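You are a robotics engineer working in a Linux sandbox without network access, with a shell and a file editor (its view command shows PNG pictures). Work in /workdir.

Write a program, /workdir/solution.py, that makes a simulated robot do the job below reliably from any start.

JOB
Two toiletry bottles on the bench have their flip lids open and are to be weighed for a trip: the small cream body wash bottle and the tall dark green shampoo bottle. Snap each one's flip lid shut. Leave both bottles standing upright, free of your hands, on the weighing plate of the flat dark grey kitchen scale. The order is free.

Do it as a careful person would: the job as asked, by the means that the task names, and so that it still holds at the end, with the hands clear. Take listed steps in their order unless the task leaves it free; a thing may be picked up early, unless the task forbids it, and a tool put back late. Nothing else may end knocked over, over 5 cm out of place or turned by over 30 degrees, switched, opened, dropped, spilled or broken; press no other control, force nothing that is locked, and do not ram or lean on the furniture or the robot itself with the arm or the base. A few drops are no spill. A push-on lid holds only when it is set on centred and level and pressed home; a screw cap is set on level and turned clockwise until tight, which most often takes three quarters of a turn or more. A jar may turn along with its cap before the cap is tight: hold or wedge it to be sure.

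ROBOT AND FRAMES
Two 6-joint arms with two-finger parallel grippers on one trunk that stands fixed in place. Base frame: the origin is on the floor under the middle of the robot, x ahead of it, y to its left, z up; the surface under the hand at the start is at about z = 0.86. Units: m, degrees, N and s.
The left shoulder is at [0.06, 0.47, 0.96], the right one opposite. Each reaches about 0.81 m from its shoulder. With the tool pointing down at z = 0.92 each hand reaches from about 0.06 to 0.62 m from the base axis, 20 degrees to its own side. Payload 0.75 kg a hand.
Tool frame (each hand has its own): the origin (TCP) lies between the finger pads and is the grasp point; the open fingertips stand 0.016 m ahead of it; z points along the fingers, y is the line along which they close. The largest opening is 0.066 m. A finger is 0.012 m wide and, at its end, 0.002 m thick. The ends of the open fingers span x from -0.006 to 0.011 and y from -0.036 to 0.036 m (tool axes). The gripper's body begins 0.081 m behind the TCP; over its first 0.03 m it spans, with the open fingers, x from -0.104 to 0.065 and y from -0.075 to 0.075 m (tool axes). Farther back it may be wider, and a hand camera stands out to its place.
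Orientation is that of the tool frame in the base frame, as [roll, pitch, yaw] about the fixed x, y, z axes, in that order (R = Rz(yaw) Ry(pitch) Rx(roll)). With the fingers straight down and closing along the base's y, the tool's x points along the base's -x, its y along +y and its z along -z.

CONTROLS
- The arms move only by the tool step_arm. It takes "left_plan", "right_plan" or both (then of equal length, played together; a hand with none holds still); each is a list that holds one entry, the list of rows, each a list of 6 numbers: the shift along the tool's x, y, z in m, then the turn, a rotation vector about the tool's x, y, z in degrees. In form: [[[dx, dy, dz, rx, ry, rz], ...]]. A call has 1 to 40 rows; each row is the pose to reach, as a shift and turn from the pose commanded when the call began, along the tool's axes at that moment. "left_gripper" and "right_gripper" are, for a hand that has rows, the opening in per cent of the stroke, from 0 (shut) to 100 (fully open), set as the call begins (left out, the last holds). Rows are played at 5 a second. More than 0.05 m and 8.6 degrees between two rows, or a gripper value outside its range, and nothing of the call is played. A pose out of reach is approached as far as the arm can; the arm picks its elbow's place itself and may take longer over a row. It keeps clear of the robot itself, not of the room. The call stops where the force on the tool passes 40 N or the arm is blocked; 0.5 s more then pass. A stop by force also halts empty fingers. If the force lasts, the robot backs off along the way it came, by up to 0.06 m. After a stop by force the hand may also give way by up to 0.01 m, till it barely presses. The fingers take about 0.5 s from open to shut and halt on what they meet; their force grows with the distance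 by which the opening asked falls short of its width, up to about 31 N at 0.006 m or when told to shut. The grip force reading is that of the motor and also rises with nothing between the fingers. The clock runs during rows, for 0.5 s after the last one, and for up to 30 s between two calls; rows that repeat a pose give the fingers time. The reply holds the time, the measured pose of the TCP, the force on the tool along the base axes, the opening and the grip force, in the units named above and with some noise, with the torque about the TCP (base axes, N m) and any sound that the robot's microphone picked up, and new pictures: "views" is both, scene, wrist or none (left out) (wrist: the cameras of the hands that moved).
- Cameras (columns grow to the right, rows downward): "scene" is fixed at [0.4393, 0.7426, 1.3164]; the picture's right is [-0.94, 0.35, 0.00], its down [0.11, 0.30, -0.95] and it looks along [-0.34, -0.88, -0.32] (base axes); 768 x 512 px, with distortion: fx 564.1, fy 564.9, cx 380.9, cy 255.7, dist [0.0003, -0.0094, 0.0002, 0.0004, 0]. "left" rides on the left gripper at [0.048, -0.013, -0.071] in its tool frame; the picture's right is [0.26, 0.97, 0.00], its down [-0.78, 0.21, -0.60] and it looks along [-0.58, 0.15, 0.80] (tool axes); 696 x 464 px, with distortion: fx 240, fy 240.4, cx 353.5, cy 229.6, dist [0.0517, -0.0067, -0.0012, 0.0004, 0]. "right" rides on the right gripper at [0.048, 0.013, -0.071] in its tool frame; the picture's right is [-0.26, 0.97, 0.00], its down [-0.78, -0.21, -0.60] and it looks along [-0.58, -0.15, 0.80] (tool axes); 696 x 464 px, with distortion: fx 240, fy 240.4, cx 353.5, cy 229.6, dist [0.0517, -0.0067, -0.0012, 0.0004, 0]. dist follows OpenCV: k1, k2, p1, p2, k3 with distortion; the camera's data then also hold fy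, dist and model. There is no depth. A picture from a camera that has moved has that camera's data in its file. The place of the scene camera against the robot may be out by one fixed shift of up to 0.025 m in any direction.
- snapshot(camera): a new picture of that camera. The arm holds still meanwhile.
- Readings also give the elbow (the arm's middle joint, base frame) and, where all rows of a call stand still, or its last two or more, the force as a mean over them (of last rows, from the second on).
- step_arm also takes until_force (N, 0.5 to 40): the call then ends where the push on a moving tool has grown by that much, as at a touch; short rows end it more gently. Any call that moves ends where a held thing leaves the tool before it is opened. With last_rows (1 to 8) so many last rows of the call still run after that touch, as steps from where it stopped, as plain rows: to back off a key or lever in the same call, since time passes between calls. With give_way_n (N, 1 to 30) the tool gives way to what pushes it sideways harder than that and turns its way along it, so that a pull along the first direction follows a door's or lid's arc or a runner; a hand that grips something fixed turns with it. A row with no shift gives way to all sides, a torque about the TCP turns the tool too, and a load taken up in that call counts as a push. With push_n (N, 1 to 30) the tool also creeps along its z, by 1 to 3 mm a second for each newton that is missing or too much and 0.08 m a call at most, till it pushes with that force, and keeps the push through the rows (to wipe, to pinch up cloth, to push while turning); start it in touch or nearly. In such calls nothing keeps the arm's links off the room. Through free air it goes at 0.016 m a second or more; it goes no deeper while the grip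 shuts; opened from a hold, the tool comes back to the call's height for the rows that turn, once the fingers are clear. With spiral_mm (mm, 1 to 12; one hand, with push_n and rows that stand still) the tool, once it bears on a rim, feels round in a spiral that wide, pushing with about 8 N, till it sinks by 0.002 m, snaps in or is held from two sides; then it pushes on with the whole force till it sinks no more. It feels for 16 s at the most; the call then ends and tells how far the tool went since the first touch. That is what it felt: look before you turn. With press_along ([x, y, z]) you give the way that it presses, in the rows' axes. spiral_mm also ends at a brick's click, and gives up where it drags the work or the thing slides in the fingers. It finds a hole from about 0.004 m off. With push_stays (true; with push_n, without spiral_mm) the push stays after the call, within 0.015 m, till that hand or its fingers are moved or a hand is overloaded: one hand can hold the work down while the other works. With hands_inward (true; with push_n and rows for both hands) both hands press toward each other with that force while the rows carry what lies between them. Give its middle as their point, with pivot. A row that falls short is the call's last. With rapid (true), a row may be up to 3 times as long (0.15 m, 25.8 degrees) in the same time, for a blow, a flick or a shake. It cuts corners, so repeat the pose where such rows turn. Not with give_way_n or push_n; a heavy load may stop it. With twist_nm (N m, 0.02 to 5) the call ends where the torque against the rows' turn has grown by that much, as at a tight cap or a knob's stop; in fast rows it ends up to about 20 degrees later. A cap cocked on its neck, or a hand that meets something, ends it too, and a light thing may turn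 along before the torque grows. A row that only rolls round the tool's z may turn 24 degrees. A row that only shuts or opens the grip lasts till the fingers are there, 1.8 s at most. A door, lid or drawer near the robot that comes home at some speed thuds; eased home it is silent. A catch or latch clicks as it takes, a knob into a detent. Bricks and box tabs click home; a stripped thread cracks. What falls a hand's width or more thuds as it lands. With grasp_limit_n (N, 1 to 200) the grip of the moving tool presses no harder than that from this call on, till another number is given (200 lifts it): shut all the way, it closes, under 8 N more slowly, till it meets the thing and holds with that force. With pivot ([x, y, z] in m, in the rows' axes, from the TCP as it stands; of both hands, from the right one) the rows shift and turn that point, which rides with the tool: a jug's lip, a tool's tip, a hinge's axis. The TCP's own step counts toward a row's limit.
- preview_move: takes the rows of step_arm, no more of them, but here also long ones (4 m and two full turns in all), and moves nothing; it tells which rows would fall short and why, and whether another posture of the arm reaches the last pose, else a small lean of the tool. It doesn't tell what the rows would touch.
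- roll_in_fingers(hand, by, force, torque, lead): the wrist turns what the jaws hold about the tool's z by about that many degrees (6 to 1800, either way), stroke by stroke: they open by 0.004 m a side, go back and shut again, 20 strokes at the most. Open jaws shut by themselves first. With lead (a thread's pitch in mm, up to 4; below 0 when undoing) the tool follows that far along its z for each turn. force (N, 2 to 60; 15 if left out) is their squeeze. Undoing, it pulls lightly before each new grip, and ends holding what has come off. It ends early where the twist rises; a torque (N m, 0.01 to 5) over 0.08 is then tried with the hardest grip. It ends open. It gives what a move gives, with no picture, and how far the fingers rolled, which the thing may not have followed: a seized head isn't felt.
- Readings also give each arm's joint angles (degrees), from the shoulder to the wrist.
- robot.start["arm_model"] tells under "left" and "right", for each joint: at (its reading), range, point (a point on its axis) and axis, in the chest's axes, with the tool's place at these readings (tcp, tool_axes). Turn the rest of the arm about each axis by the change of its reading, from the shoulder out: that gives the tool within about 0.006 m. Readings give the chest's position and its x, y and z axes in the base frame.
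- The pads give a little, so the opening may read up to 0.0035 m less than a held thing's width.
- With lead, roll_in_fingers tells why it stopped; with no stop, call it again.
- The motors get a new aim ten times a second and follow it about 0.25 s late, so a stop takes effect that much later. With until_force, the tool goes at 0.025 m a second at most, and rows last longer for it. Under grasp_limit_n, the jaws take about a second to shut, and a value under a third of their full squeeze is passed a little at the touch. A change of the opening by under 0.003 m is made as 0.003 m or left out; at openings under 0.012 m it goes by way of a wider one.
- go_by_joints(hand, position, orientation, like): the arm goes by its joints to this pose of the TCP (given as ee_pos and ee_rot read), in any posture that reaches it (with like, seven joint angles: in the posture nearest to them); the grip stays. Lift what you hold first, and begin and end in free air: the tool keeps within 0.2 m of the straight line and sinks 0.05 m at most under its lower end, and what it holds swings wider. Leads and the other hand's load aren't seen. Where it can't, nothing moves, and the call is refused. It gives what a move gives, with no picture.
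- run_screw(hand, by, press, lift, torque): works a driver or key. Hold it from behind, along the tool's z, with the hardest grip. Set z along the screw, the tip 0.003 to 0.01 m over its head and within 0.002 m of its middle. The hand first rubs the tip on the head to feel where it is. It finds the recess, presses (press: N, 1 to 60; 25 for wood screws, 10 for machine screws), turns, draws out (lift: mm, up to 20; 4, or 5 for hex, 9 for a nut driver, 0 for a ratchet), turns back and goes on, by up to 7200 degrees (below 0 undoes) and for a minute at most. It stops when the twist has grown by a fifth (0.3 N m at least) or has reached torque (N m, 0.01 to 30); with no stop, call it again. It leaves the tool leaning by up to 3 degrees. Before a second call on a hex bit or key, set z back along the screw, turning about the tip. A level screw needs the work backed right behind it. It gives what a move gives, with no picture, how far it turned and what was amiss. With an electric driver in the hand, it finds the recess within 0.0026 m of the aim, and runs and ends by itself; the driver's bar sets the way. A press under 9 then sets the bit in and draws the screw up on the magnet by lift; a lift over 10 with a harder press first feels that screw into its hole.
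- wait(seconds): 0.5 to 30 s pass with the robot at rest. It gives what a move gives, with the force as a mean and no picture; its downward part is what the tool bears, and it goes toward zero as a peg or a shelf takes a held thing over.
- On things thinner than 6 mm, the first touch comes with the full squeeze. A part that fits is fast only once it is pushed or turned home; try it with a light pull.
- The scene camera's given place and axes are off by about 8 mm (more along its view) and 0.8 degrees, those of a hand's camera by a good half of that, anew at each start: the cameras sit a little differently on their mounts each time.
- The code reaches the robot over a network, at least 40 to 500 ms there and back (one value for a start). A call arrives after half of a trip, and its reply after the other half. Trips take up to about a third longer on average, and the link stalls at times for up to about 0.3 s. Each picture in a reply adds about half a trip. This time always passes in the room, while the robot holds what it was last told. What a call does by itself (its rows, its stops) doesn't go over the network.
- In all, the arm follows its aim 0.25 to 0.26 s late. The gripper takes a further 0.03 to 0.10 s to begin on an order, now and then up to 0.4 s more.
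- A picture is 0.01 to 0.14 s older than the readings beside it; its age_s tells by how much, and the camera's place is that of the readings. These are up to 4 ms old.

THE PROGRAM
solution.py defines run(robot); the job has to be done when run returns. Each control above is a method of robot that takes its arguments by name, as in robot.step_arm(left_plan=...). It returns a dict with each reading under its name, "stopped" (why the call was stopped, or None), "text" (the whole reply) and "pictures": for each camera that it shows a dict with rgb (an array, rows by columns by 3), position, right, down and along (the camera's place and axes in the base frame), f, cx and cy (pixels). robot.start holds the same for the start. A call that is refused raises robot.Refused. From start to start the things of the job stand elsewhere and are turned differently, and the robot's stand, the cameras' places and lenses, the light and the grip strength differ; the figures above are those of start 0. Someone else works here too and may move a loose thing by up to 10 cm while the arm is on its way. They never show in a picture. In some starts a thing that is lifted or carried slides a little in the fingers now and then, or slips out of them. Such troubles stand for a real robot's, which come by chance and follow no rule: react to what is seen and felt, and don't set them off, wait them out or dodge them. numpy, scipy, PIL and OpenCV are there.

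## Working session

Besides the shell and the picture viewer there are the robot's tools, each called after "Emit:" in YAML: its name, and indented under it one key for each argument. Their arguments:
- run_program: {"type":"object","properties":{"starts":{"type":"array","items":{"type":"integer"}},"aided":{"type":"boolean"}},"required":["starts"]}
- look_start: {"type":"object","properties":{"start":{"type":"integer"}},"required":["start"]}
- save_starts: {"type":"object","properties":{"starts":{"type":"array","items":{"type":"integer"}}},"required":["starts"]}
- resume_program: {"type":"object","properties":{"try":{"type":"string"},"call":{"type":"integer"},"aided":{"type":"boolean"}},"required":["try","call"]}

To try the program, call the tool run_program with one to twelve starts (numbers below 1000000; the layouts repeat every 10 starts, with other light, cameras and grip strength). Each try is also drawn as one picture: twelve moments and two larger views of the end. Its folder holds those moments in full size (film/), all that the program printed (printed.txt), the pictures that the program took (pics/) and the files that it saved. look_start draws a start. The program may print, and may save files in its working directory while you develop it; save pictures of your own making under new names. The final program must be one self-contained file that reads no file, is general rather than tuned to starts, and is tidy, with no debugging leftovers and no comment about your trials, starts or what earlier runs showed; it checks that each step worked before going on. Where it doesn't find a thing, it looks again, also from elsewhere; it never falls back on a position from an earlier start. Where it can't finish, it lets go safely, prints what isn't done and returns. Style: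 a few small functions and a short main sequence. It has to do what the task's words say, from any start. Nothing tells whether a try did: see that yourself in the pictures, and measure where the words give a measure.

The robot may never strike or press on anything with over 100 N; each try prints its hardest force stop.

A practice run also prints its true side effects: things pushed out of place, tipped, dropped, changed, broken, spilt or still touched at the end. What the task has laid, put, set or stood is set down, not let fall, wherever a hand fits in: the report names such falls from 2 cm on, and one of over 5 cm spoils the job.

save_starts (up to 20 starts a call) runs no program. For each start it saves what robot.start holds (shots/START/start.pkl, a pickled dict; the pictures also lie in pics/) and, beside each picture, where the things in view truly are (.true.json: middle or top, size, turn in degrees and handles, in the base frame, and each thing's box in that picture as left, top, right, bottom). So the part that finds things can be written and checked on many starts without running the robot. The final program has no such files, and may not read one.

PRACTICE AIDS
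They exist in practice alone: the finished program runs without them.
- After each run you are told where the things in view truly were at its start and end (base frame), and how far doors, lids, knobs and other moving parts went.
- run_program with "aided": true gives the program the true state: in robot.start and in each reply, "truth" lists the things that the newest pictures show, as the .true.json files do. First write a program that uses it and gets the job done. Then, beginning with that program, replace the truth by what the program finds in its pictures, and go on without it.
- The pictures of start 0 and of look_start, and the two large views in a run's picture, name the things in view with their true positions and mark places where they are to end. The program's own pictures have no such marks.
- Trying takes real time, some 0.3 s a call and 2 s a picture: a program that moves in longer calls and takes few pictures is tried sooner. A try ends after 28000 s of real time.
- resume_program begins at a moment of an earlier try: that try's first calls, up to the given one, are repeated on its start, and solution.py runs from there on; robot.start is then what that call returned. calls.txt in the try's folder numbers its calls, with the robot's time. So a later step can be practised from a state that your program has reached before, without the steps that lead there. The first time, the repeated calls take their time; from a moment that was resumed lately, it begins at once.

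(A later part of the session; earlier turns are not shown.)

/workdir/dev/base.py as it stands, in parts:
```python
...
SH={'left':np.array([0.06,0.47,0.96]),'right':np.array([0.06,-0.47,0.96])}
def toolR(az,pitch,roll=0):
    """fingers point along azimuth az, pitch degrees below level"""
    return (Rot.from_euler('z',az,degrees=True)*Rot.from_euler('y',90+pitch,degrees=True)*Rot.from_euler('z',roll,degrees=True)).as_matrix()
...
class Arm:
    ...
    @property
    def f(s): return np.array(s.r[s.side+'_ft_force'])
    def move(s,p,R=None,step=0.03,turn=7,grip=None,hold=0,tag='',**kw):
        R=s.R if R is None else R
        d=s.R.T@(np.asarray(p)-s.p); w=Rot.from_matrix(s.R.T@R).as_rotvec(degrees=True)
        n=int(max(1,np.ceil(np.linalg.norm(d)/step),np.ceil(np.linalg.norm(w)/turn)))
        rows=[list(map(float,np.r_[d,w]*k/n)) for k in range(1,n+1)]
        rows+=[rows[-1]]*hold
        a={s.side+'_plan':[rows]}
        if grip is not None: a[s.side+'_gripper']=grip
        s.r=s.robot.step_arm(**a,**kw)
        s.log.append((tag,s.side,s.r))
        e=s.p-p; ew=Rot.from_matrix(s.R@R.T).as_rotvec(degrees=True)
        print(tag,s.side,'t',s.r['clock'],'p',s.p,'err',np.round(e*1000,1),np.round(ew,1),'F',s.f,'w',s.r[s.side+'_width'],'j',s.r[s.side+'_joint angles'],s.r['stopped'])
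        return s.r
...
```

View /workdir/dev/w.png

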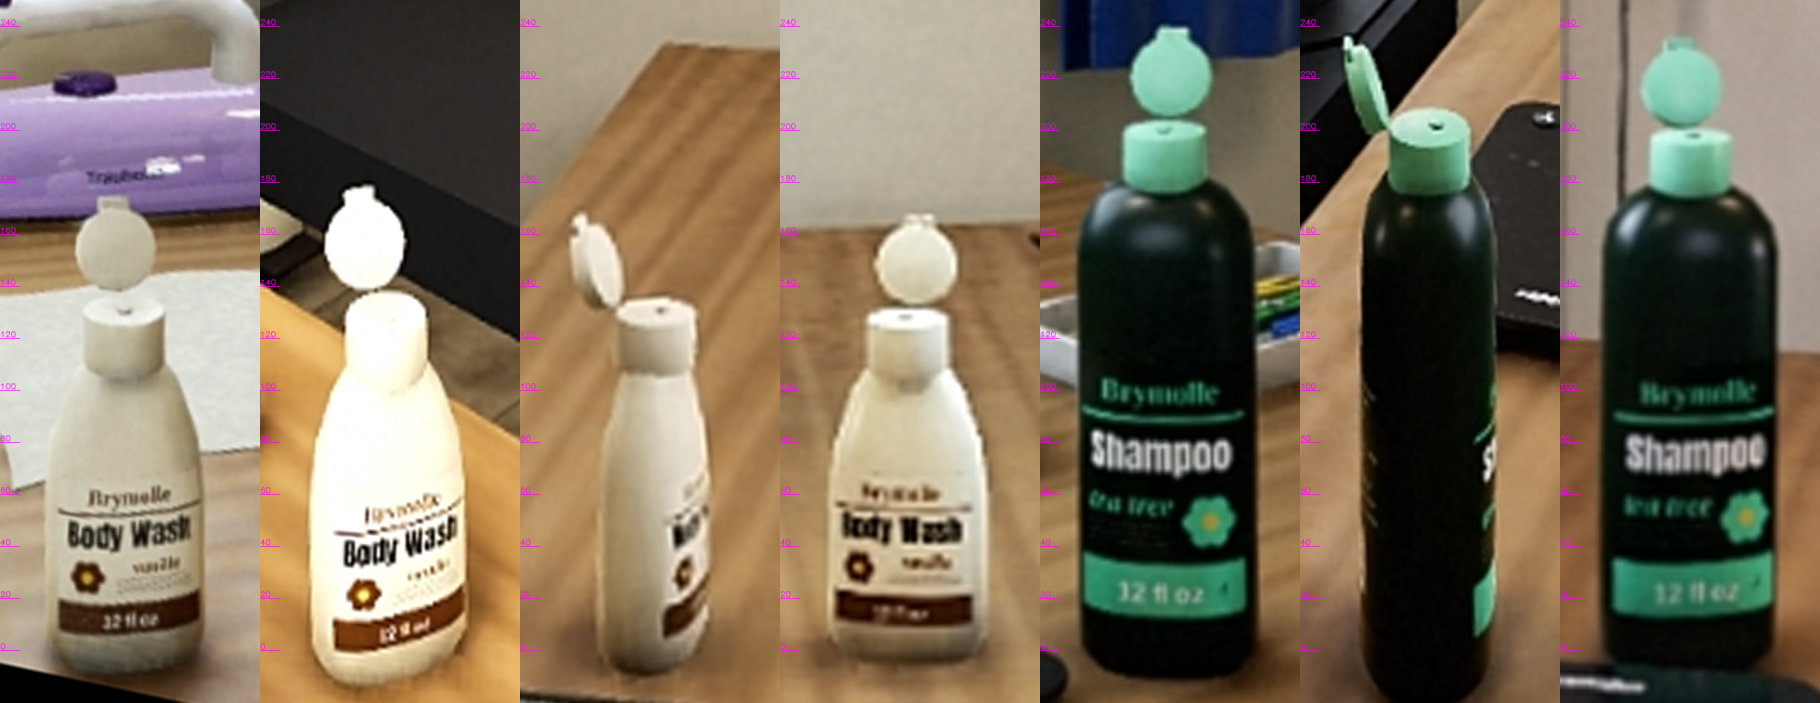

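```bash
cd /workdir; cat > dev/kin.py <<'E'
JI=[0,1,3,4,5,6]
class Kin:
    def __init__(s,start,side):
        m=start['arm_model'][side]; C=np.array(start['chest position'])
        s.at=np.radians(m['at'])[JI]; s.pt=np.array(m['point'])[JI]+C; s.ax=np.array(m['axis'])[JI]; s.ax/=np.linalg.norm(s.ax,axis=1)[:,None]
        s.tcp=np.array(m['tcp'])+C; s.R0=Rot.from_matrix(np.array(m['tool_axes']).T).as_matrix(); s.rng=np.radians(m['range'])[JI]
    def fk(s,q):
        R,t=np.eye(3),np.zeros(3); A=[];P=[]
        Rs=Rot.from_rotvec(s.ax*(q-s.at)[:,None]).as_matrix()
        for Rj,a,p in zip(Rs,s.ax,s.pt):
            A.append(R@a);P.append(R@p+t); t=t+R@(p-Rj@p); R=R@Rj
        p=R@s.tcp+t; A=np.array(A)
        return p,R@s.R0,np.vstack([np.cross(A,p-np.array(P)).T,A.T])
    def ik(s,p,R,q):
        q=q.copy()
        for _ in range(60):
            p0,R0,J=s.fk(q); e=np.r_[p-p0,Rot.from_matrix(R@R0.T).as_rotvec()]
            if np.abs(e).max()<1e-5: break
            d=J.T@np.linalg.solve(J@J.T+1e-5*np.eye(6),e); q+=d*min(1,.3/np.abs(d).max())
        return q,np.abs(e).max()
E
cat > dev/e4.py <<'E'
def run(robot):
    rng=np.random.default_rng(1); out=[]; r=robot.start
    A={}
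    for side in ('left','right'):
        k=Kin(r,side); A[side]=dict(k=k,p=np.array(r[side+'_ee_pos']),R=Rot.from_euler('xyz',r[side+'_ee_rot'],degrees=True).as_matrix())
    for it in range(90):
        plans={}; n=1
        for side,a in A.items():
            if it%9==0:
                while 1:
                    az=np.radians(rng.uniform(10,45))*(1 if side=='right' else -1); d=rng.uniform(.3,.62)
                    p=SH[side]+[d*np.cos(az),d*np.sin(az),rng.uniform(.2,.23)]; R=toolR(np.degrees(az)+rng.uniform(-35,35),rng.uniform(35,70),rng.uniform(-20,20))
                    if np.linalg.norm(p-R[:,2]*.2-SH[side])<.57: break
                a['p0']=p
            else:
                R=a['R']
                while 1:
                    v=rng.normal(size=3); p=a['p']+v/np.linalg.norm(v)*rng.choice([.004,.01,.02,.04])
                    if np.linalg.norm(p-R[:,2]*.2-SH[side])<.59 and np.abs(p-a['p0']).max()<.04: break
            plans[side]=np.r_[a['R'].T@(p-a['p']),Rot.from_matrix(a['R'].T@R).as_rotvec(degrees=True)]; a['p'],a['R']=p,R
            n=max(n,int(np.ceil(np.linalg.norm(plans[side][:3])/.015)),int(np.ceil(np.linalg.norm(plans[side][3:])/5)))
        n=min(n,38)
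        r=robot.step_arm(**{s+'_plan':[[(v*min(i,n)/n).tolist() for i in range(1,n+1+(it%2)*2)]] for s,v in plans.items()})
        if r['stopped']: print(it,r['stopped'])
        out.append((r,{s:(a['p'],a['R']) for s,a in A.items()}))
    st0={k:v for k,v in robot.start.items() if k!='pictures'}
    pickle.dump((st0,out),open('log.pkl','wb'))
E
cat dev/base.py dev/kin.py dev/e4.py > solution.py
```

```text
(no output)
```

Emit:
run_program:
  starts: [0,11,22]
  aided: true

```text
start 0: the program ran to its end; ended at 136 s after 90 calls; force stops 0; side effects: none; picture: runs/005_start0/film.png
truly, at the start (base frame, m): body wash bottle flip lid middle [0.314, 0.333, 1.002], turned to 110.0 degrees (shut 0.0, open 150.0); body wash bottle middle [0.32, 0.31, 0.923], turned 15.0 degrees; kitchen scale pan top [0.35, 0.072, 0.878], turned 180.0 degrees; shampoo bottle flip lid middle [0.334, -0.097, 1.072], turned to 110.0 degrees (shut 0.0, open 150.0); shampoo bottle middle [0.327, -0.074, 0.958], turned -162.0 degrees; kitchen scale tare button middle [0.295, 0.176, 0.879], slid to -0.0 (shut 0.0, open 0.002); clothespin jaw middle [0.475, -0.368, 0.869], turned to -0.0 degrees (shut 0.0, open 14.0); clothespin middle [0.483, -0.371, 0.869], turned -89.0 degrees; kitchen scale middle [0.35, 0.09, 0.869], turned 180.0 degrees; clothespin jaw middle [0.503, -0.372, 0.869], turned to -0.0 degrees (shut 0.0, open 14.0); clothespin middle [0.511, -0.375, 0.869], turned -88.0 degrees; clothespin jaw middle [0.531, -0.367, 0.869], turned to -0.0 degrees (shut 0.0, open 14.0); clothespin jaw middle [0.475, -0.277, 0.869], turned to -0.0 degrees (shut 0.0, open 14.0); clothespin middle [0.539, -0.37, 0.869], turned -87.0 degrees; clothespin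 middle [0.483, -0.28, 0.869], turned -86.0 degrees; peg tray middle [0.53, -0.325, 0.872], turned -90.0 degrees
truly, at the end (base frame, m): body wash bottle flip lid middle [0.314, 0.333, 1.002], turned to 110.0 degrees (shut 0.0, open 150.0); body wash bottle middle [0.32, 0.31, 0.923], turned 15.0 degrees; kitchen scale pan top [0.35, 0.072, 0.878], turned 180.0 degrees; shampoo bottle middle [0.327, -0.074, 0.958], turned -162.0 degrees; yellow washcloth middle [0.543, 0.463, 0.863], its own corners [[0.448, 0.55, 0.863], [0.455, 0.373, 0.863], [0.632, 0.379, 0.864], [0.626, 0.555, 0.863]], 100% lying open; clothespin jaw middle [0.475, -0.368, 0.869], turned to -0.0 degrees (shut 0.0, open 14.0); clothespin middle [0.483, -0.371, 0.869], turned -89.0 degrees; clothespin jaw middle [0.475, -0.277, 0.869], turned to -0.0 degrees (shut 0.0, open 14.0); clothespin middle [0.483, -0.28, 0.869], turned -86.0 degrees; kitchen scale tare button middle [0.295, 0.176, 0.879], slid to -0.0 (shut 0.0, open 0.002); clothespin jaw middle [0.503, -0.372, 0.869], turned to -0.0 degrees (shut 0.0, open 14.0); clothespin middle [0.511, -0.375, 0.869], turned -88.0 degrees; clothespin jaw middle [0.503, -0.272, 0.869], turned to -0.0 degrees (shut 0.0, open 14.0); clothespin middle [0.511, -0.275, 0.869], turned -87.0 degrees; clothespin jaw middle [0.531, -0.367, 0.869], turned to -0.0 degrees (shut 0.0, open 14.0); peg tray middle [0.53, -0.325, 0.872], turned -90.0 degrees
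truly, parts that move: body wash bottle flip lid turns from 0 (shut) to 150 (open) degrees: 110 at the start, 110 to 110 on the way, 110 at the end; shampoo bottle flip lid turns from 0 (shut) to 150 (open) degrees: 110 at the start, 110 to 110 on the way, 110 at the end; kitchen scale tare button slides from 0 (shut) to 2 (open) mm: -0 at the start, -0 to -0 on the way, -0 at the end; clothespin jaw turns from 0 (shut) to 14 (open) degrees: -0 at the start, -0 to -0 on the way, -0 at the end; clothespin jaw turns from 0 (shut) to 14 (open) degrees: -0 at the start, -0 to -0 on the way, -0 at the end; clothespin jaw turns from 0 (shut) to 14 (open) degrees: -0 at the start, -0 to -0 on the way, -0 at the end; clothespin jaw turns from 0 (shut) to 14 (open) degrees: -0 at the start, -0 to -0 on the way, -0 at the end; clothespin jaw turns from 0 (shut) to 14 (open) degrees: -0 at the start, -0 to -0 on the way, -0 at the end

start 11: the program ran to its end; ended at 153 s after 90 calls; force stops 0; side effects: none; picture: runs/005_start11/film.png
truly, at the start (base frame, m): body wash bottle flip lid middle [0.353, 0.393, 1.002], turned to 110.0 degrees (shut 0.0, open 150.0); body wash bottle middle [0.331, 0.402, 0.923], turned -111.0 degrees; kitchen scale pan top [0.4, 0.122, 0.878], turned 180.0 degrees; shampoo bottle flip lid middle [0.341, -0.058, 1.072], turned to 110.0 degrees (shut 0.0, open 150.0); shampoo bottle middle [0.365, -0.058, 0.958], turned 89.0 degrees; kitchen scale tare button middle [0.345, 0.226, 0.879], slid to -0.0 (shut 0.0, open 0.002); kitchen scale middle [0.4, 0.14, 0.869], turned 180.0 degrees; clothespin middle [0.533, -0.321, 0.869], turned -89.0 degrees; clothespin jaw middle [0.553, -0.322, 0.869], turned to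 -0.0 degrees (shut 0.0, open 14.0); clothespin middle [0.561, -0.325, 0.869], turned -88.0 degrees; clothespin jaw middle [0.581, -0.317, 0.869], turned to -0.0 degrees (shut 0.0, open 14.0); clothespin middle [0.589, -0.32, 0.869], turned -87.0 degrees; clothespin middle [0.533, -0.23, 0.869], turned -86.0 degrees; clothespin jaw middle [0.609, -0.32, 0.869], turned to -0.0 degrees (shut 0.0, open 14.0); peg tray middle [0.58, -0.275, 0.872], turned -90.0 degrees
truly, at the end (base frame, m): body wash bottle flip lid middle [0.353, 0.393, 1.002], turned to 110.0 degrees (shut 0.0, open 150.0); body wash bottle middle [0.331, 0.402, 0.923], turned -111.0 degrees; kitchen scale pan top [0.4, 0.122, 0.878], turned 180.0 degrees; shampoo bottle flip lid middle [0.341, -0.058, 1.072], turned to 110.0 degrees (shut 0.0, open 150.0); shampoo bottle middle [0.365, -0.058, 0.958], turned 89.0 degrees; kitchen scale tare button middle [0.345, 0.226, 0.879], slid to -0.0 (shut 0.0, open 0.002); kitchen scale middle [0.4, 0.14, 0.869], turned 180.0 degrees; clothespin jaw middle [0.525, -0.318, 0.869], turned to -0.0 degrees (shut 0.0, open 14.0); clothespin middle [0.533, -0.321, 0.869], turned -89.0 degrees; clothespin jaw middle [0.553, -0.322, 0.869], turned to -0.0 degrees (shut 0.0, open 14.0); yellow washcloth middle [0.593, 0.513, 0.863], its own corners [[0.498, 0.6, 0.863], [0.505, 0.423, 0.863], [0.682, 0.429, 0.864], [0.676, 0.605, 0.863]], 100% lying open; tea towel middle [0.628, 0.241, 0.861], its own corners [[0.511, 0.38, 0.861], [0.503, 0.125, 0.861], [0.728, 0.111, 0.861], [0.736, 0.365, 0.867]], 100% lying open; clothespin middle [0.561, -0.325, 0.869], turned -88.0 degrees; clothespin middle [0.533, -0.23, 0.869], turned -86.0 degrees; clothespin jaw middle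 [0.581, -0.317, 0.869], turned to -0.0 degrees (shut 0.0, open 14.0); clothespin middle [0.589, -0.32, 0.869], turned -87.0 degrees
truly, parts that move: body wash bottle flip lid turns from 0 (shut) to 150 (open) degrees: 110 at the start, 110 to 110 on the way, 110 at the end; shampoo bottle flip lid turns from 0 (shut) to 150 (open) degrees: 110 at the start, 110 to 110 on the way, 110 at the end; kitchen scale tare button slides from 0 (shut) to 2 (open) mm: -0 at the start, -0 to -0 on the way, -0 at the end; clothespin jaw turns from 0 (shut) to 14 (open) degrees: -0 at the start, -0 to -0 on the way, -0 at the end; clothespin jaw turns from 0 (shut) to 14 (open) degrees: -0 at the start, -0 to -0 on the way, -0 at the end; clothespin jaw turns from 0 (shut) to 14 (open) degrees: -0 at the start, -0 to -0 on the way, -0 at the end; clothespin jaw turns from 0 (shut) to 14 (open) degrees: -0 at the start, -0 to -0 on the way, -0 at the end; clothespin jaw turns from 0 (shut) to 14 (open) degrees: -0 at the start, -0 to -0 on the way, -0 at the end

start 22: the program ran to its end; ended at 151 s after 90 calls; force stops 0; side effects: none; picture: runs/005_start22/film.png
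truly, at the start (base frame, m): body wash bottle flip lid middle [0.403, 0.31, 1.002], turned to 110.0 degrees (shut 0.0, open 150.0); body wash bottle middle [0.379, 0.313, 0.923], turned -97.0 degrees; kitchen scale pan top [0.4, 0.072, 0.878], turned 180.0 degrees; shampoo bottle flip lid middle [0.354, -0.094, 1.072], turned to 110.0 degrees (shut 0.0, open 150.0); shampoo bottle middle [0.338, -0.076, 0.958], turned -138.0 degrees; kitchen scale tare button middle [0.345, 0.176, 0.879], slid to -0.0 (shut 0.0, open 0.002); kitchen scale middle [0.4, 0.09, 0.869], turned 180.0 degrees; clothespin middle [0.533, -0.371, 0.869], turned -89.0 degrees; clothespin jaw middle [0.553, -0.372, 0.869], turned to -0.0 degrees (shut 0.0, open 14.0); clothespin middle [0.561, -0.375, 0.869], turned -88.0 degrees; clothespin jaw middle [0.581, -0.367, 0.869], turned to -0.0 degrees (shut 0.0, open 14.0); clothespin middle [0.589, -0.37, 0.869], turned -87.0 degrees; peg tray middle [0.58, -0.325, 0.872], turned -90.0 degrees; clothespin jaw middle [0.609, -0.37, 0.869], turned to -0.0 degrees (shut 0.0, open 14.0); clothespin middle [0.617, -0.374, 0.869], turned -94.0 degrees; clothespin jaw middle [0.581, -0.276, 0.869], turned to -0.0 degrees (shut 0.0, open 14.0)
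truly, at the end (base frame, m): body wash bottle flip lid middle [0.403, 0.31, 1.002], turned to 110.0 degrees (shut 0.0, open 150.0); body wash bottle middle [0.379, 0.313, 0.923], turned -97.0 degrees; kitchen scale pan top [0.4, 0.072, 0.878], turned 180.0 degrees; shampoo bottle flip lid middle [0.354, -0.094, 1.072], turned to 110.0 degrees (shut 0.0, open 150.0); shampoo bottle middle [0.338, -0.076, 0.958], turned -138.0 degrees; kitchen scale tare button middle [0.345, 0.176, 0.879], slid to -0.0 (shut 0.0, open 0.002); clothespin jaw middle [0.525, -0.368, 0.869], turned to -0.0 degrees (shut 0.0, open 14.0); clothespin middle [0.533, -0.371, 0.869], turned -89.0 degrees; yellow washcloth middle [0.593, 0.463, 0.863], its own corners [[0.498, 0.55, 0.863], [0.505, 0.373, 0.863], [0.682, 0.379, 0.864], [0.676, 0.555, 0.863]], 100% lying open; clothespin jaw middle [0.525, -0.277, 0.869], turned to -0.0 degrees (shut 0.0, open 14.0); clothespin middle [0.533, -0.28, 0.869], turned -86.0 degrees; clothespin jaw middle [0.553, -0.372, 0.869], turned to -0.0 degrees (shut 0.0, open 14.0); clothespin middle [0.561, -0.375, 0.869], turned -88.0 degrees; clothespin jaw middle [0.553, -0.272, 0.869], turned to -0.0 degrees (shut 0.0, open 14.0); clothespin middle [0.561, -0.275, 0.869], turned -87.0 degrees; clothespin jaw middle [0.581, -0.367, 0.869], turned to -0.0 degrees (shut 0.0, open 14.0)
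truly, parts that move: body wash bottle flip lid turns from 0 (shut) to 150 (open) degrees: 110 at the start, 110 to 110 on the way, 110 at the end; shampoo bottle flip lid turns from 0 (shut) to 150 (open) degrees: 110 at the start, 110 to 110 on the way, 110 at the end; kitchen scale tare button slides from 0 (shut) to 2 (open) mm: -0 at the start, -0 to -0 on the way, -0 at the end; clothespin jaw turns from 0 (shut) to 14 (open) degrees: -0 at the start, -0 to -0 on the way, -0 at the end; clothespin jaw turns from 0 (shut) to 14 (open) degrees: -0 at the start, -0 to -0 on the way, -0 at the end; clothespin jaw turns from 0 (shut) to 14 (open) degrees: -0 at the start, -0 to -0 on the way, -0 at the end; clothespin jaw turns from 0 (shut) to 14 (open) degrees: -0 at the start, -0 to -0 on the way, -0 at the end; clothespin jaw turns from 0 (shut) to 14 (open) degrees: -0 at the start, -0 to -0 on the way, -0 at the end
```

```bash
cd /workdir/dev; cat > an4.py <<'E'
exec(open('base.py').read()); exec(open('kin.py').read())
import matplotlib; matplotlib.use('Agg'); import matplotlib.pyplot as plt
fig,ax=plt.subplots(4,6,figsize=(18,11))
for si,S in enumerate((0,11,22)):
  st0,out=pickle.load(open(f'../runs/005_start{S}/log.pkl','rb'))
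  for side in ('left','right'):
    k=Kin(st0,side); D=[]; qp=k.at
    for r,c in out:
        qj=np.radians(r[side+'_joint angles'])[JI]
        p=np.array(r[side+'_ee_pos']); R=Rot.from_euler('xyz',r[side+'_ee_rot'],degrees=True).as_matrix()
        q,_=k.ik(p,R,qj); qc,_=k.ik(*c[side],q); J=k.fk(q)[2]
        tau=J.T@np.r_[r[side+'_ft_force'],r[side+'_ft_torque']]
        D.append(np.r_[np.degrees(qc-q),np.degrees(q-qp),tau,np.degrees(q-qj),np.degrees(q)]); qp=q
    D=np.array(D); print(S,side,'fk resid',D[:,18:24].std(0).round(2))
    for j in range(6):
        ax[0,j].plot(np.clip(D[:,6+j],-6,6),D[:,j],'.',ms=3); ax[1,j].plot(D[:,j],D[:,12+j],'.',ms=3)
        ax[2,j].plot(D[:,24+j],D[:,j],'.',ms=3)
        if si==0 and side=='left': ax[3,j].plot(D[:40,j],'.-'); ax[3,j].plot(np.clip(D[:40,6+j],-1,1),'.')
plt.tight_layout(); plt.savefig('w.png',dpi=80)
E
python3 an4.py
```

```text
Traceback (most recent call last):
  File "/workdir/dev/an4.py", line 2, in <module>
    import matplotlib; matplotlib.use('Agg'); import matplotlib.pyplot as plt
    ^^^^^^^^^^^^^^^^^
ModuleNotFoundError: No module named 'matplotlib'
```

```bash
cd /workdir/dev; cat > plt.py <<'E'
import numpy as np, cv2
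COL=[(200,60,0),(0,120,255),(0,160,0),(0,0,200),(160,0,160),(120,120,0),(0,0,0)]
def panel(series,title='',w=270,h=210):
    im=np.full((h,w,3),255,np.uint8); X=np.concatenate([s[0] for s in series]);Y=np.concatenate([s[1] for s in series])
    x0,x1,y0,y1=X.min(),X.max()+1e-9,Y.min(),Y.max()+1e-9
    f=lambda x,y:(int(10+(x-x0)/(x1-x0)*(w-20)),int(h-18-(y-y0)/(y1-y0)*(h-36)))
    cv2.line(im,f(x0,0),f(x1,0),(200,)*3);cv2.line(im,f(0,y0),f(0,y1),(200,)*3)
    for i,(x,y) in enumerate(series):
        for a,b in zip(x,y): cv2.circle(im,f(a,b),1,COL[i%7],-1)
    cv2.putText(im,f'{title} y[{y0:.3g},{y1:.3g}]',(2,12),0,.42,(0,0,0));cv2.putText(im,f'x[{x0:.3g},{x1:.3g}]',(2,h-3),0,.42,(0,0,0)); cv2.rectangle(im,(0,0),(w-1,h-1),(0,0,0))
    return im
def grid(ims,n):
    ims=list(ims); ims+=[ims[0]*0]*(-len(ims)%n)
    return np.vstack([np.hstack(ims[i:i+n]) for i in range(0,len(ims),n)])
E
cat > an4.py <<'E'
exec(open('base.py').read()); exec(open('kin.py').read())
from plt import *
DD=[]
for si,S in enumerate((0,11,22)):
  st0,out=pickle.load(open(f'../runs/005_start{S}/log.pkl','rb'))
  for side in ('left','right'):
    k=Kin(st0,side); D=[]; qp=k.at
    for r,c in out:
        qj=np.radians(r[side+'_joint angles'])[JI]
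        p=np.array(r[side+'_ee_pos']); R=Rot.from_euler('xyz',r[side+'_ee_rot'],degrees=True).as_matrix()
        q,_=k.ik(p,R,qj); qc,_=k.ik(*c[side],q); J=k.fk(q)[2]
        tau=J.T@np.r_[r[side+'_ft_force'],r[side+'_ft_torque']]
        D.append(np.r_[np.degrees(qc-q),np.degrees(q-qp),tau,np.degrees(q-qj),np.degrees(q)]); qp=q
    D=np.array(D); print(S,side,'fk resid',D[:,18:24].std(0).round(2)); DD.append(D)
ims=[panel([(np.clip(D[:,6+j],-5,5),D[:,j]) for D in DD],f'lag vs dq j{j}') for j in range(6)]
ims+=[panel([(D[:,j],D[:,12+j]) for D in DD],f'tau vs lag j{j}') for j in range(6)]
ims+=[panel([(D[:,24+j],D[:,j]) for D in DD],f'lag vs q j{j}') for j in range(6)]
cv2.imwrite('w.png',grid(ims,6))
E
python3 an4.py
```

```text
0 left fk resid [0.04 0.04 0.06 0.07 0.05 0.07]
0 right fk resid [0.04 0.04 0.06 0.06 0.06 0.07]
11 left fk resid [0.05 0.04 0.05 0.08 0.06 0.09]
11 right fk resid [0.04 0.04 0.05 0.07 0.05 0.07]
22 left fk resid [0.05 0.04 0.06 0.07 0.05 0.08]
22 right fk resid [0.04 0.04 0.05 0.06 0.06 0.07]
```

View /workdir/dev/w.png

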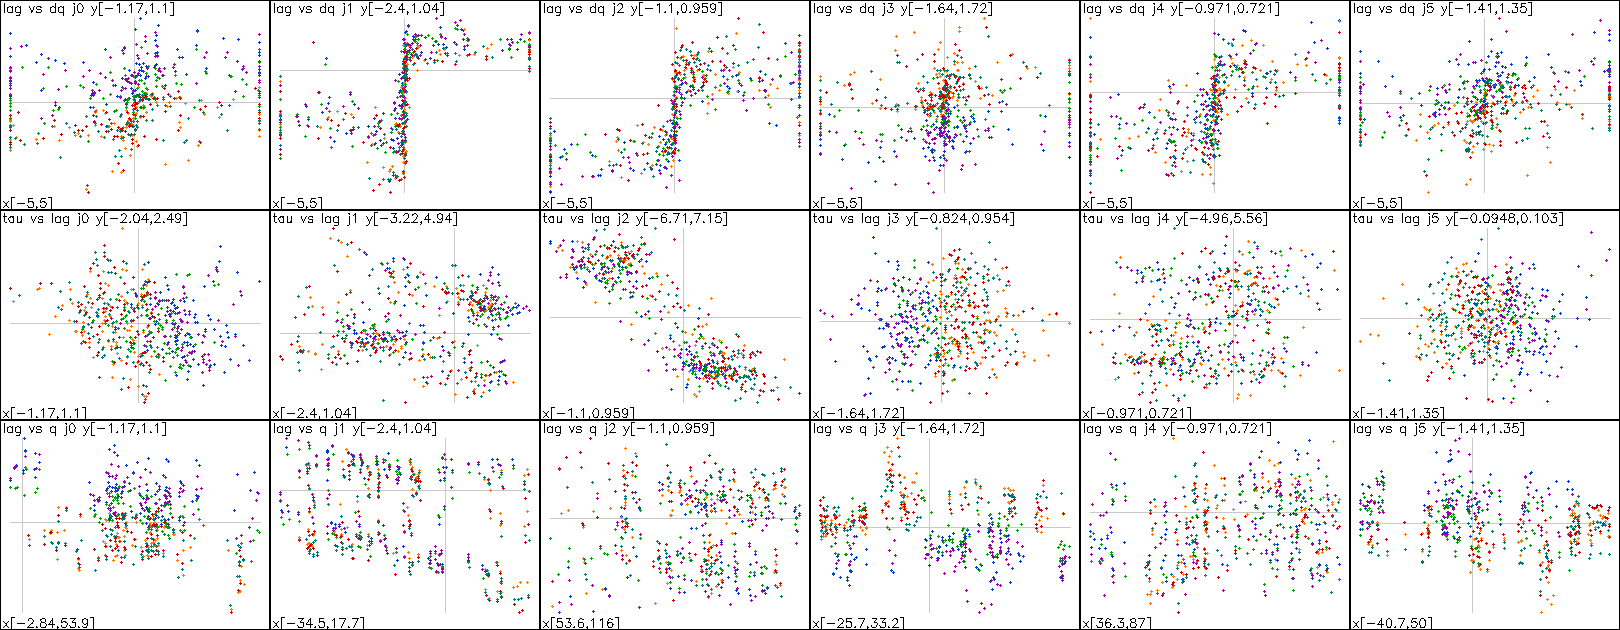

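```bash
cd /workdir/dev; cat > an4.py <<'E'
exec(open('base.py').read()); exec(open('kin.py').read())
from plt import *
DD=[]
for si,S in enumerate((0,11,22)):
  st0,out=pickle.load(open(f'../runs/005_start{S}/log.pkl','rb'))
  for side in ('left','right'):
    k=Kin(st0,side); D=[]; qp=k.at
    p0=np.array(st0[side+'_ee_pos']); R0=Rot.from_euler('xyz',st0[side+'_ee_rot'],degrees=True).as_matrix()
    Rn=Rot.from_euler('xyz',[180,0,180],degrees=True).as_matrix(); E=Rn@R0.T
    print(S,side,st0[side+'_ee_rot'],p0)
    for r,c in out:
        qj=np.radians(r[side+'_joint angles'])[JI]
        p=np.array(r[side+'_ee_pos']); R=Rot.from_euler('xyz',r[side+'_ee_rot'],degrees=True).as_matrix()
        q,_=k.ik(p,R,qj); qc,_=k.ik(p0+E@(c[side][0]-p0),E@c[side][1],q); J=k.fk(q)[2]
        w=p-R[:,2]*.2-SH[side]
        D.append(np.r_[np.degrees(qc-q),np.degrees(q-qp),np.hypot(*w[:2]),np.degrees(q),J[:3].T@r[side+'_ft_force']]); qp=q
    D=np.array(D); DD.append(D)
ims=[panel([(np.clip(D[:,6+j],-5,5),D[:,j]) for D in DD],f'lag vs dq j{j}') for j in range(6)]
ims+=[panel([(D[np.abs(D[:,6+j])>.3,12],D[np.abs(D[:,6+j])>.3,j]) for D in DD],f'lag vs reach j{j}') for j in range(6)]
cv2.imwrite('w.png',grid(ims,6))
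for j in range(6):
  for D in DD:
    m=np.abs(D[:,6+j])>.3; s=np.sign(D[m,6+j]); r=D[m,12]-.35
    A=np.c_[s*0+1,r,s,s*r]; x=np.linalg.lstsq(A,D[m,j],rcond=None)[0]; print(j,x.round(2),(A@x-D[m,j]).std().round(2),end=' | ')
  print()
E
python3 an4.py
```

```text
0 left [179.6, -0.3, 179.9] [0.2667 0.2334 1.1956]
0 right [-179.9, -0.3, -179.9] [ 0.3005 -0.4704  1.1587]
11 left [179.7, -0.3, -180.0] [0.3038 0.2884 1.1959]
11 right [-179.9, -0.3, 180.0] [ 0.3002 -0.4704  1.1584]
22 left [179.5, -0.3, 180.0] [0.2767 0.2217 1.1954]
22 right [-179.9, -0.3, 179.8] [ 0.3005 -0.4704  1.1584]
0 [ 0.24 -1.64  0.13 -0.3 ] 0.18 | 0 [-0.19  1.39  0.13 -0.1 ] 0.17 | 0 [0.15 0.92 0.12 0.17] 0.18 | 0 [-0.13  1.06  0.18 -0.15] 0.15 | 0 [ 0.29  0.59  0.12 -0.14] 0.17 | 0 [-0.09  2.03  0.15 -0.13] 0.11 | 
1 [-0.68 -3.52  0.89  2.  ] 0.19 | 1 [-0.71 -2.84  0.95  1.94] 0.2 | 1 [-0.66 -3.41  0.93  1.56] 0.18 | 1 [-0.91 -3.25  1.    2.46] 0.17 | 1 [-0.64 -3.65  0.91  2.04] 0.22 | 1 [-0.94 -3.21  0.96  1.7 ] 0.2 | 
2 [ 0.   -0.75  0.41  0.06] 0.18 | 2 [-0.2  -1.    0.44  0.16] 0.22 | 2 [-0.01 -0.5   0.34 -0.43] 0.15 | 2 [0.04 0.15 0.51 0.5 ] 0.2 | 2 [ 0.06 -0.45  0.43  0.3 ] 0.22 | 2 [ 0.09  0.57  0.49 -0.63] 0.22 | 
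3 [-0.16  2.47  0.1  -0.32] 0.25 | 3 [ 0.29 -1.71  0.19 -0.1 ] 0.34 | 3 [-0.04 -0.91  0.14  0.  ] 0.24 | 3 [ 0.28 -1.18  0.19  0.08] 0.26 | 3 [-0.23 -0.41  0.22  0.41] 0.24 | 3 [ 0.32 -2.76  0.16 -0.17] 0.21 | 
4 [-0.53  0.46  0.32  0.23] 0.26 | 4 [-0.27  0.78  0.26 -0.73] 0.26 | 4 [-0.52  0.45  0.25 -0.02] 0.16 | 4 [-0.4   0.45  0.23 -0.65] 0.2 | 4 [-0.69 -0.2   0.26  0.5 ] 0.22 | 4 [-0.42 -0.08  0.28 -0.41] 0.2 | 
5 [ 0.17 -2.83  0.2  -0.26] 0.24 | 5 [-0.09  1.47  0.19 -0.11] 0.28 | 5 [ 0.07  1.04  0.16 -0.02] 0.22 | 5 [-0.1   0.86  0.16  0.15] 0.26 | 5 [ 0.08 -1.43  0.25  0.43] 0.27 | 5 [-0.28  2.59  0.2  -0.08] 0.18 | 
```

View /workdir/dev/w.png

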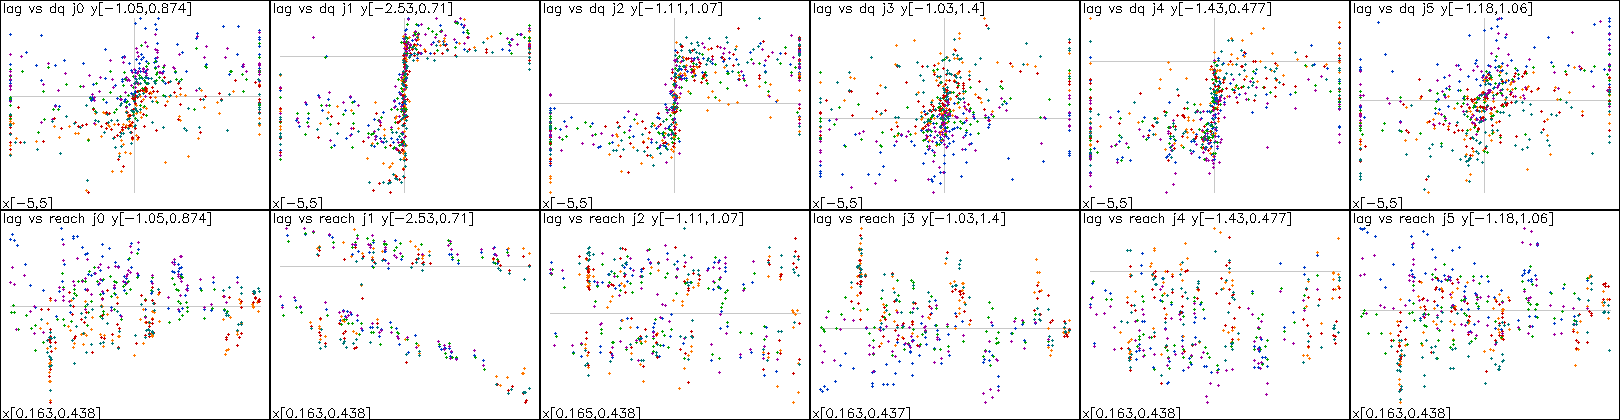

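```bash
cd /workdir
cat > dev/p_head.py <<'E'
import numpy as np
import cv2
from scipy.spatial.transform import Rotation

UP = np.array([0.0, 0.0, 1.0])
BENCH_Z = 0.86
TIP = 0.016
STROKE = 0.066


def unit(v):
    return v / np.linalg.norm(v, axis=-1, keepdims=True)


def level(v):
    return np.asarray(v) * [1, 1, 0]


def turn(rotvec):
    return Rotation.from_rotvec(rotvec).as_matrix()


def heading(angle):
    return np.stack([np.cos(angle), np.sin(angle), 0 * angle], -1)
E
cat > dev/p_arm.py <<'E'


def tool_axes(azimuth, pitch, roll=0.0):
    """Tool frames whose fingers point along azimuth, pitch below level (radians)."""
    angles = np.stack(np.broadcast_arrays(azimuth, np.pi / 2 + pitch, roll), -1)
    return Rotation.from_euler("ZYZ", angles).as_matrix()


class Arm:
    """One arm, moved to absolute poses with the joints' dead band fed forward."""

    def __init__(self, robot, side):
        self.robot, self.side, self.reading = robot, side, robot.start
        model = robot.start["arm_model"][side]
        points = np.array(model["point"])
        self.shoulder = points[1] + robot.start["chest position"]
        self.upper = np.linalg.norm(points[3] - points[1])
        self.fore = np.linalg.norm(points[5] - points[3])
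        self.hand = np.linalg.norm(model["tcp"] - points[5])
        self.slack = np.zeros(3)

    @property
    def pos(self):
        return np.array(self.reading[self.side + "_ee_pos"])

    @property
    def axes(self):
        return Rotation.from_euler("xyz", self.reading[self.side + "_ee_rot"], degrees=True).as_matrix()

    @property
    def width(self):
        return self.reading[self.side + "_width"]

    def azimuth(self, point):
        return np.arctan2(*(point - self.shoulder)[1::-1])

    def posture(self, pos, axes):
        """Base, shoulder and elbow angles for tool poses, and the wrist's offset from the shoulder."""
        wrist = pos - self.hand * axes[..., 2] - self.shoulder
        span = np.linalg.norm(wrist, axis=-1)
        corner = lambda a, b: np.arccos(np.clip((span**2 + a * a - b * b) / (2 * span * a), -1, 1))
        rise, drop = corner(self.upper, self.fore), corner(self.fore, self.upper)
        base = np.arctan2(wrist[..., 1], wrist[..., 0])
        return np.stack([base, -np.arcsin(wrist[..., 2] / span) - rise, rise + drop], -1), wrist

    def strain(self, pos, axes):
        """Zero for easy poses, growing toward the edge of reach and the wrist's limits."""
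        q, wrist = self.posture(pos, axes)
        span, reach = np.linalg.norm(wrist, axis=-1), np.linalg.norm(wrist[..., :2], axis=-1)
        slope = (q[..., 1] + q[..., 2])[..., None]
        forearm = heading(q[..., 0]) * np.cos(slope) - UP * np.sin(slope)
        below = -heading(q[..., 0]) * np.sin(slope) - UP * np.cos(slope)
        bend = np.degrees(np.arctan2((axes[..., 2] * below).sum(-1), (axes[..., 2] * forearm).sum(-1)))
        excess = [(span - (self.upper + self.fore - 0.04)) / 0.015, (0.17 - reach) / 0.03,
                  (25 - bend) / 10, (bend - 108) / 6]
        return sum(np.maximum(e, 0) ** 2 for e in excess)

    def lead(self, pos, axes, slack):
        """The command under which friction and sag leave the tool at this pose."""
        q, wrist = self.posture(pos, axes)
        far = np.hypot(*wrist[:2]) - 0.35
        lag = np.radians(slack * [0.13, 0.9 + 2.0 * far, 0.42] + [0, -0.7 - 3.3 * far, 0])
        across = np.cross(UP, heading(q[0]))
        elbow = self.shoulder + self.upper * turn(across * q[1]) @ heading(q[0])
        for point, axis, angle in ((elbow, across, lag[2]), (self.shoulder, across, lag[1]),
                                   (self.shoulder, UP, lag[0])):
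            rot = turn(axis * angle)
            pos, axes = point + rot @ (pos - point), rot @ axes
        return pos, axes

    def play(self, poses, opening=None, **options):
        """Runs through tool poses, one a row, in a single call."""
        start_pos, start_axes = self.lead(self.pos, self.axes, self.slack)
        rows, last = [], self.posture(self.pos, self.axes)[0]
        for pos, axes in poses:
            q = self.posture(pos, axes)[0]
            self.slack, last = np.clip(self.slack + np.degrees(q - last) / 0.1, -1, 1), q
            pos, axes = self.lead(pos, axes, self.slack)
            spin = Rotation.from_matrix(start_axes.T @ axes).as_rotvec(degrees=True)
            rows.append(np.r_[start_axes.T @ (pos - start_pos), spin].tolist())
        options[self.side + "_plan"] = [rows]
        if opening is not None:
            options[self.side + "_gripper"] = float(np.clip(100 * opening / STROKE, 0, 100))
        self.reading = self.robot.step_arm(**options)
        return self.reading

    def move(self, pos, axes=None, speed=0.12, **options):
        """Goes to a pose in a straight line, easing in and out; False if the move was stopped."""
        start_pos, start_axes = self.pos, self.axes
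        spin = np.zeros(3) if axes is None else Rotation.from_matrix(axes @ start_axes.T).as_rotvec()
        seconds = max(np.linalg.norm(pos - start_pos) / speed, np.linalg.norm(spin) / 0.6)
        shares = (1 - np.cos(np.linspace(0, np.pi, int(8 * seconds) + 3)[1:])) / 2
        poses = [(start_pos + s * (pos - start_pos), turn(s * spin) @ start_axes) for s in shares]
        for first in range(0, len(poses), 40):
            if self.play(poses[first:first + 40], **options)["stopped"]:
                return False
        return True

    def settle(self, pos, axes, tolerance=0.002, **options):
        """Moves to a pose and corrects what is left."""
        for _ in range(3):
            if not self.move(pos, axes, **options):
                return False
            if np.linalg.norm(self.pos - pos) < tolerance:
                break
        return True

    def grip(self, opening, rows=4, **options):
        """Sets the fingers while the arm holds still."""
        options[self.side + "_plan"] = [[[0.0] * 6] * rows]
        options[self.side + "_gripper"] = float(np.clip(100 * opening / STROKE, 0, 100))
        self.reading = self.robot.step_arm(**options)
        return self.reading
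E
cat > dev/e5.py <<'E'

import pickle
LOG=[]
def truth(r,name):
    for t in r['truth']:
        if t['name']==name: return t
class Job:
    def __init__(s,robot): s.robot=robot; s.T={t['name']:t for t in robot.start['truth']}; s.shot('start',None,robot.start)
    def shot(s,tag,arm,r=None,cam=None):
        if r is None: r=s.robot.snapshot(camera=cam or arm.side)
        s.T.update({t['name']:t for t in r['truth']})
        LOG.append(dict(tag=tag,side=arm and arm.side,pictures=r['pictures'],truth=dict(s.T),pos=arm and arm.pos,axes=arm and arm.axes,width=arm and arm.width))
    def say(s,tag,arm,name,want=None):
        r=arm.reading; s.T.update({t['name']:t for t in r['truth']}); b=s.T[name]; l=s.T[name+' flip lid']
        extra=[x for x in r['text'].split('\n') if not x.startswith(('left','right','chest','clock'))]
        print(tag,'t',r['clock'],'err',None if want is None else np.round((arm.pos-want)*1000,1),'z',arm.pos[2],'F',r[arm.side+'_ft_force'],'w',arm.width,'|',b['centre'],'tilt',b['tilt'],'yaw',b['yaw'],'lid',l['now'],extra or '')
    def cap(s,name):
        t=s.T[name]; cap=np.array(t['centre']); cap[2]=t['foot_top_z'][1]
        return cap,heading(np.radians(t['yaw']+90))
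def grid(*ranges):
    return [np.radians(g.ravel()) for g in np.meshgrid(*ranges)]
def view_pose(arm,target,distance,offset):
    pitch,=grid(np.arange(30,76,2.5)); axes=tool_axes(arm.azimuth(target)+np.radians(offset),pitch)
    ray=axes@unit(np.array([-0.33,0.1 if arm.side=='left' else -0.1,0.94]))
    pos=target-distance*ray-axes@np.array([0.048,-0.013 if arm.side=='left' else 0.013,-0.071])
    i=np.argmin(arm.strain(pos,axes)-pitch*3); return pos[i],axes[i]
def pinch_pose(arm,cap,b):
    off,pitch,roll=grid(np.arange(-80,81,5),np.arange(30,91,5),np.arange(-90,91,5))
    axes=tool_axes(arm.azimuth(cap)+off,pitch,roll)
    m=axes[...,1]*np.sign(axes[...,1]@b)[:,None]
    lean=np.degrees(np.arcsin(m[:,2])); skew=np.degrees(np.arccos(np.clip(unit(level(m))@b,-1,1)))
    back=0.024*(m@b)+0.015*m[:,2]+0.003*np.abs(m@(0.94*b+0.34*UP))+0.0165*np.sqrt(1-(m@(0.94*b+0.34*UP))**2)
    pos=cap+m*(back+0.008-0.033)[:,None]-0.002*axes[...,2]
    cost=((lean-8)/6)**2+(skew/20)**2+(np.degrees(off)/45)**2+((np.degrees(pitch)-55)/20)**2+(np.degrees(roll)/60)**2+arm.strain(pos,axes)+arm.strain(pos-0.06*axes[...,2],axes)
    i=np.argmin(cost); print('pinch off,pitch,roll',np.degrees([off[i],pitch[i],roll[i]]).round(),'lean',lean[i].round(),'skew',skew[i].round(),'back',back[i].round(4),'cost',cost[i].round(1))
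    return pos[i],axes[i],m[i]
def run(robot):
  try:
    J=Job(robot); L,R=Arm(robot,'left'),Arm(robot,'right')
    for pitch in (75,58):
        for arm,sg in ((L,1),(R,-1)):
            arm.move(np.array([0.27,0.27*sg,1.28]),tool_axes(np.radians(-15*sg),np.radians(pitch))); J.shot('lookout',arm)
    pan=np.array(J.T['kitchen scale pan']['top'])
    for arm,name,sg in ((L,'body wash bottle',1),(R,'shampoo bottle',-1)):
        home=arm.pos,arm.axes
        cap,b=J.cap(name)
        for dist,off in ((0.24,-15),(0.2,20)):
            p,A=view_pose(arm,cap,dist,off); arm.move(p,A); J.shot('mid',arm); J.say('mid',arm,name,p); cap,b=J.cap(name)
        p,A,m=pinch_pose(arm,cap,b); z=A[:,2]
        arm.move(p-0.07*z+0.02*UP,A); J.shot('pre',arm); J.say('pre',arm,name,p-0.07*z+0.02*UP)
        if np.linalg.norm(J.cap(name)[0]-cap)>0.003:
            print('MOVED'); cap,b=J.cap(name); p,A,m=pinch_pose(arm,cap,b); z=A[:,2]; arm.move(p-0.07*z+0.02*UP,A)
        arm.move(p-0.05*z,A); J.shot('pre2',arm); J.say('pre2',arm,name,p-0.05*z)
        arm.settle(p,A,speed=0.04); J.shot('in',arm); J.say('in',arm,name,p)
        p2=p-m*((p-cap)@m-0.002)
        for k,w in enumerate((0.056,0.046,0.038,0.033)):
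            q=p+(p2-p)*min(1,(k+1)/3); arm.move(q,A,opening=w); J.say('pinch',arm,name,q)
        J.shot('pinched',arm)
        arm.grip(0.066); arm.move(p2-0.05*z,A,speed=0.05); J.shot('out',arm); J.say('out',arm,name,p2-0.05*z)
        cap,b=J.cap(name); tcp=lambda x,h: cap+b*x+UP*h-z*TIP
        arm.move(tcp(0.042,0.05),A,opening=0); arm.settle(tcp(0.04,0.024),A,speed=0.04); J.say('behind',arm,name,tcp(0.04,0.024))
        for x,h in ((0.02,0.024),(0.006,0.022),(-0.003,0.014)):
            arm.move(tcp(x,h),A,speed=0.03); J.say('sweep',arm,name,tcp(x,h))
        for k in range(9):
            q=tcp(-0.004,0); q[2]=arm.pos[2]-0.004; arm.move(q,A,speed=0.02); J.say('press',arm,name,tcp(-0.004,0.006))
            if 'click' in arm.reading['text'] or arm.reading['stopped']: break
        J.shot('pressed',arm)
        arm.move(arm.pos+0.045*UP,A,speed=0.04); J.say('up',arm,name); cap,b=J.cap(name)
        spot=pan+sg*np.array([0.028,0.03,0]); spot[2]+=cap[2]-BENCH_Z
        pitch,=grid(np.arange(20,56,2.5)); A1=tool_axes(arm.azimuth(cap),pitch); A2=tool_axes(arm.azimuth(spot),pitch)
        i=np.argmin(arm.strain(cap,A1)+arm.strain(spot+0.01*UP,A2)+((np.degrees(pitch)-45)/15)**2); A1,A2=A1[i],A2[i]; print('carry pitch',np.degrees(pitch[i]))
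        g=cap-0.009*UP-0.005*A1[:,2]
        arm.move(g-0.05*A1[:,2]+0.01*UP,A1,opening=0.066); J.shot('pregrasp',arm); J.say('pregrasp',arm,name)
        arm.settle(g,A1,speed=0.04); J.shot('grasp',arm); arm.grip(0); J.say('grasp',arm,name,g)
        arm.move(g+0.035*UP,A1,speed=0.04); J.shot('lifted',arm); J.say('lift',arm,name,g+0.035*UP)
        g2=spot-0.009*UP-0.005*A2[:,2]
        arm.move(g2+0.017*UP,A2,speed=0.06); J.say('carry',arm,name,g2+0.017*UP); J.shot('carried',arm)
        for h in (0.01,0.005,0,-0.003):
            arm.move(g2+h*UP,A2,speed=0.02); J.say('lower',arm,name,g2+h*UP)
        arm.grip(0.066); J.say('open',arm,name)
        arm.move(g2-0.06*A2[:,2]+0.02*UP,A2,speed=0.05); J.shot('placed',arm); J.say('back',arm,name)
        p,A=view_pose(arm,spot,0.26,0); arm.move(p,A); J.shot('check',arm)
        arm.move(*home); J.shot('home',arm)
    J.shot('end',None,cam='scene')
  finally:
    pickle.dump(LOG,open('log.pkl','wb'))
E
cat dev/p_head.py dev/p_arm.py dev/e5.py > solution.py
```

```text
(no output)
```

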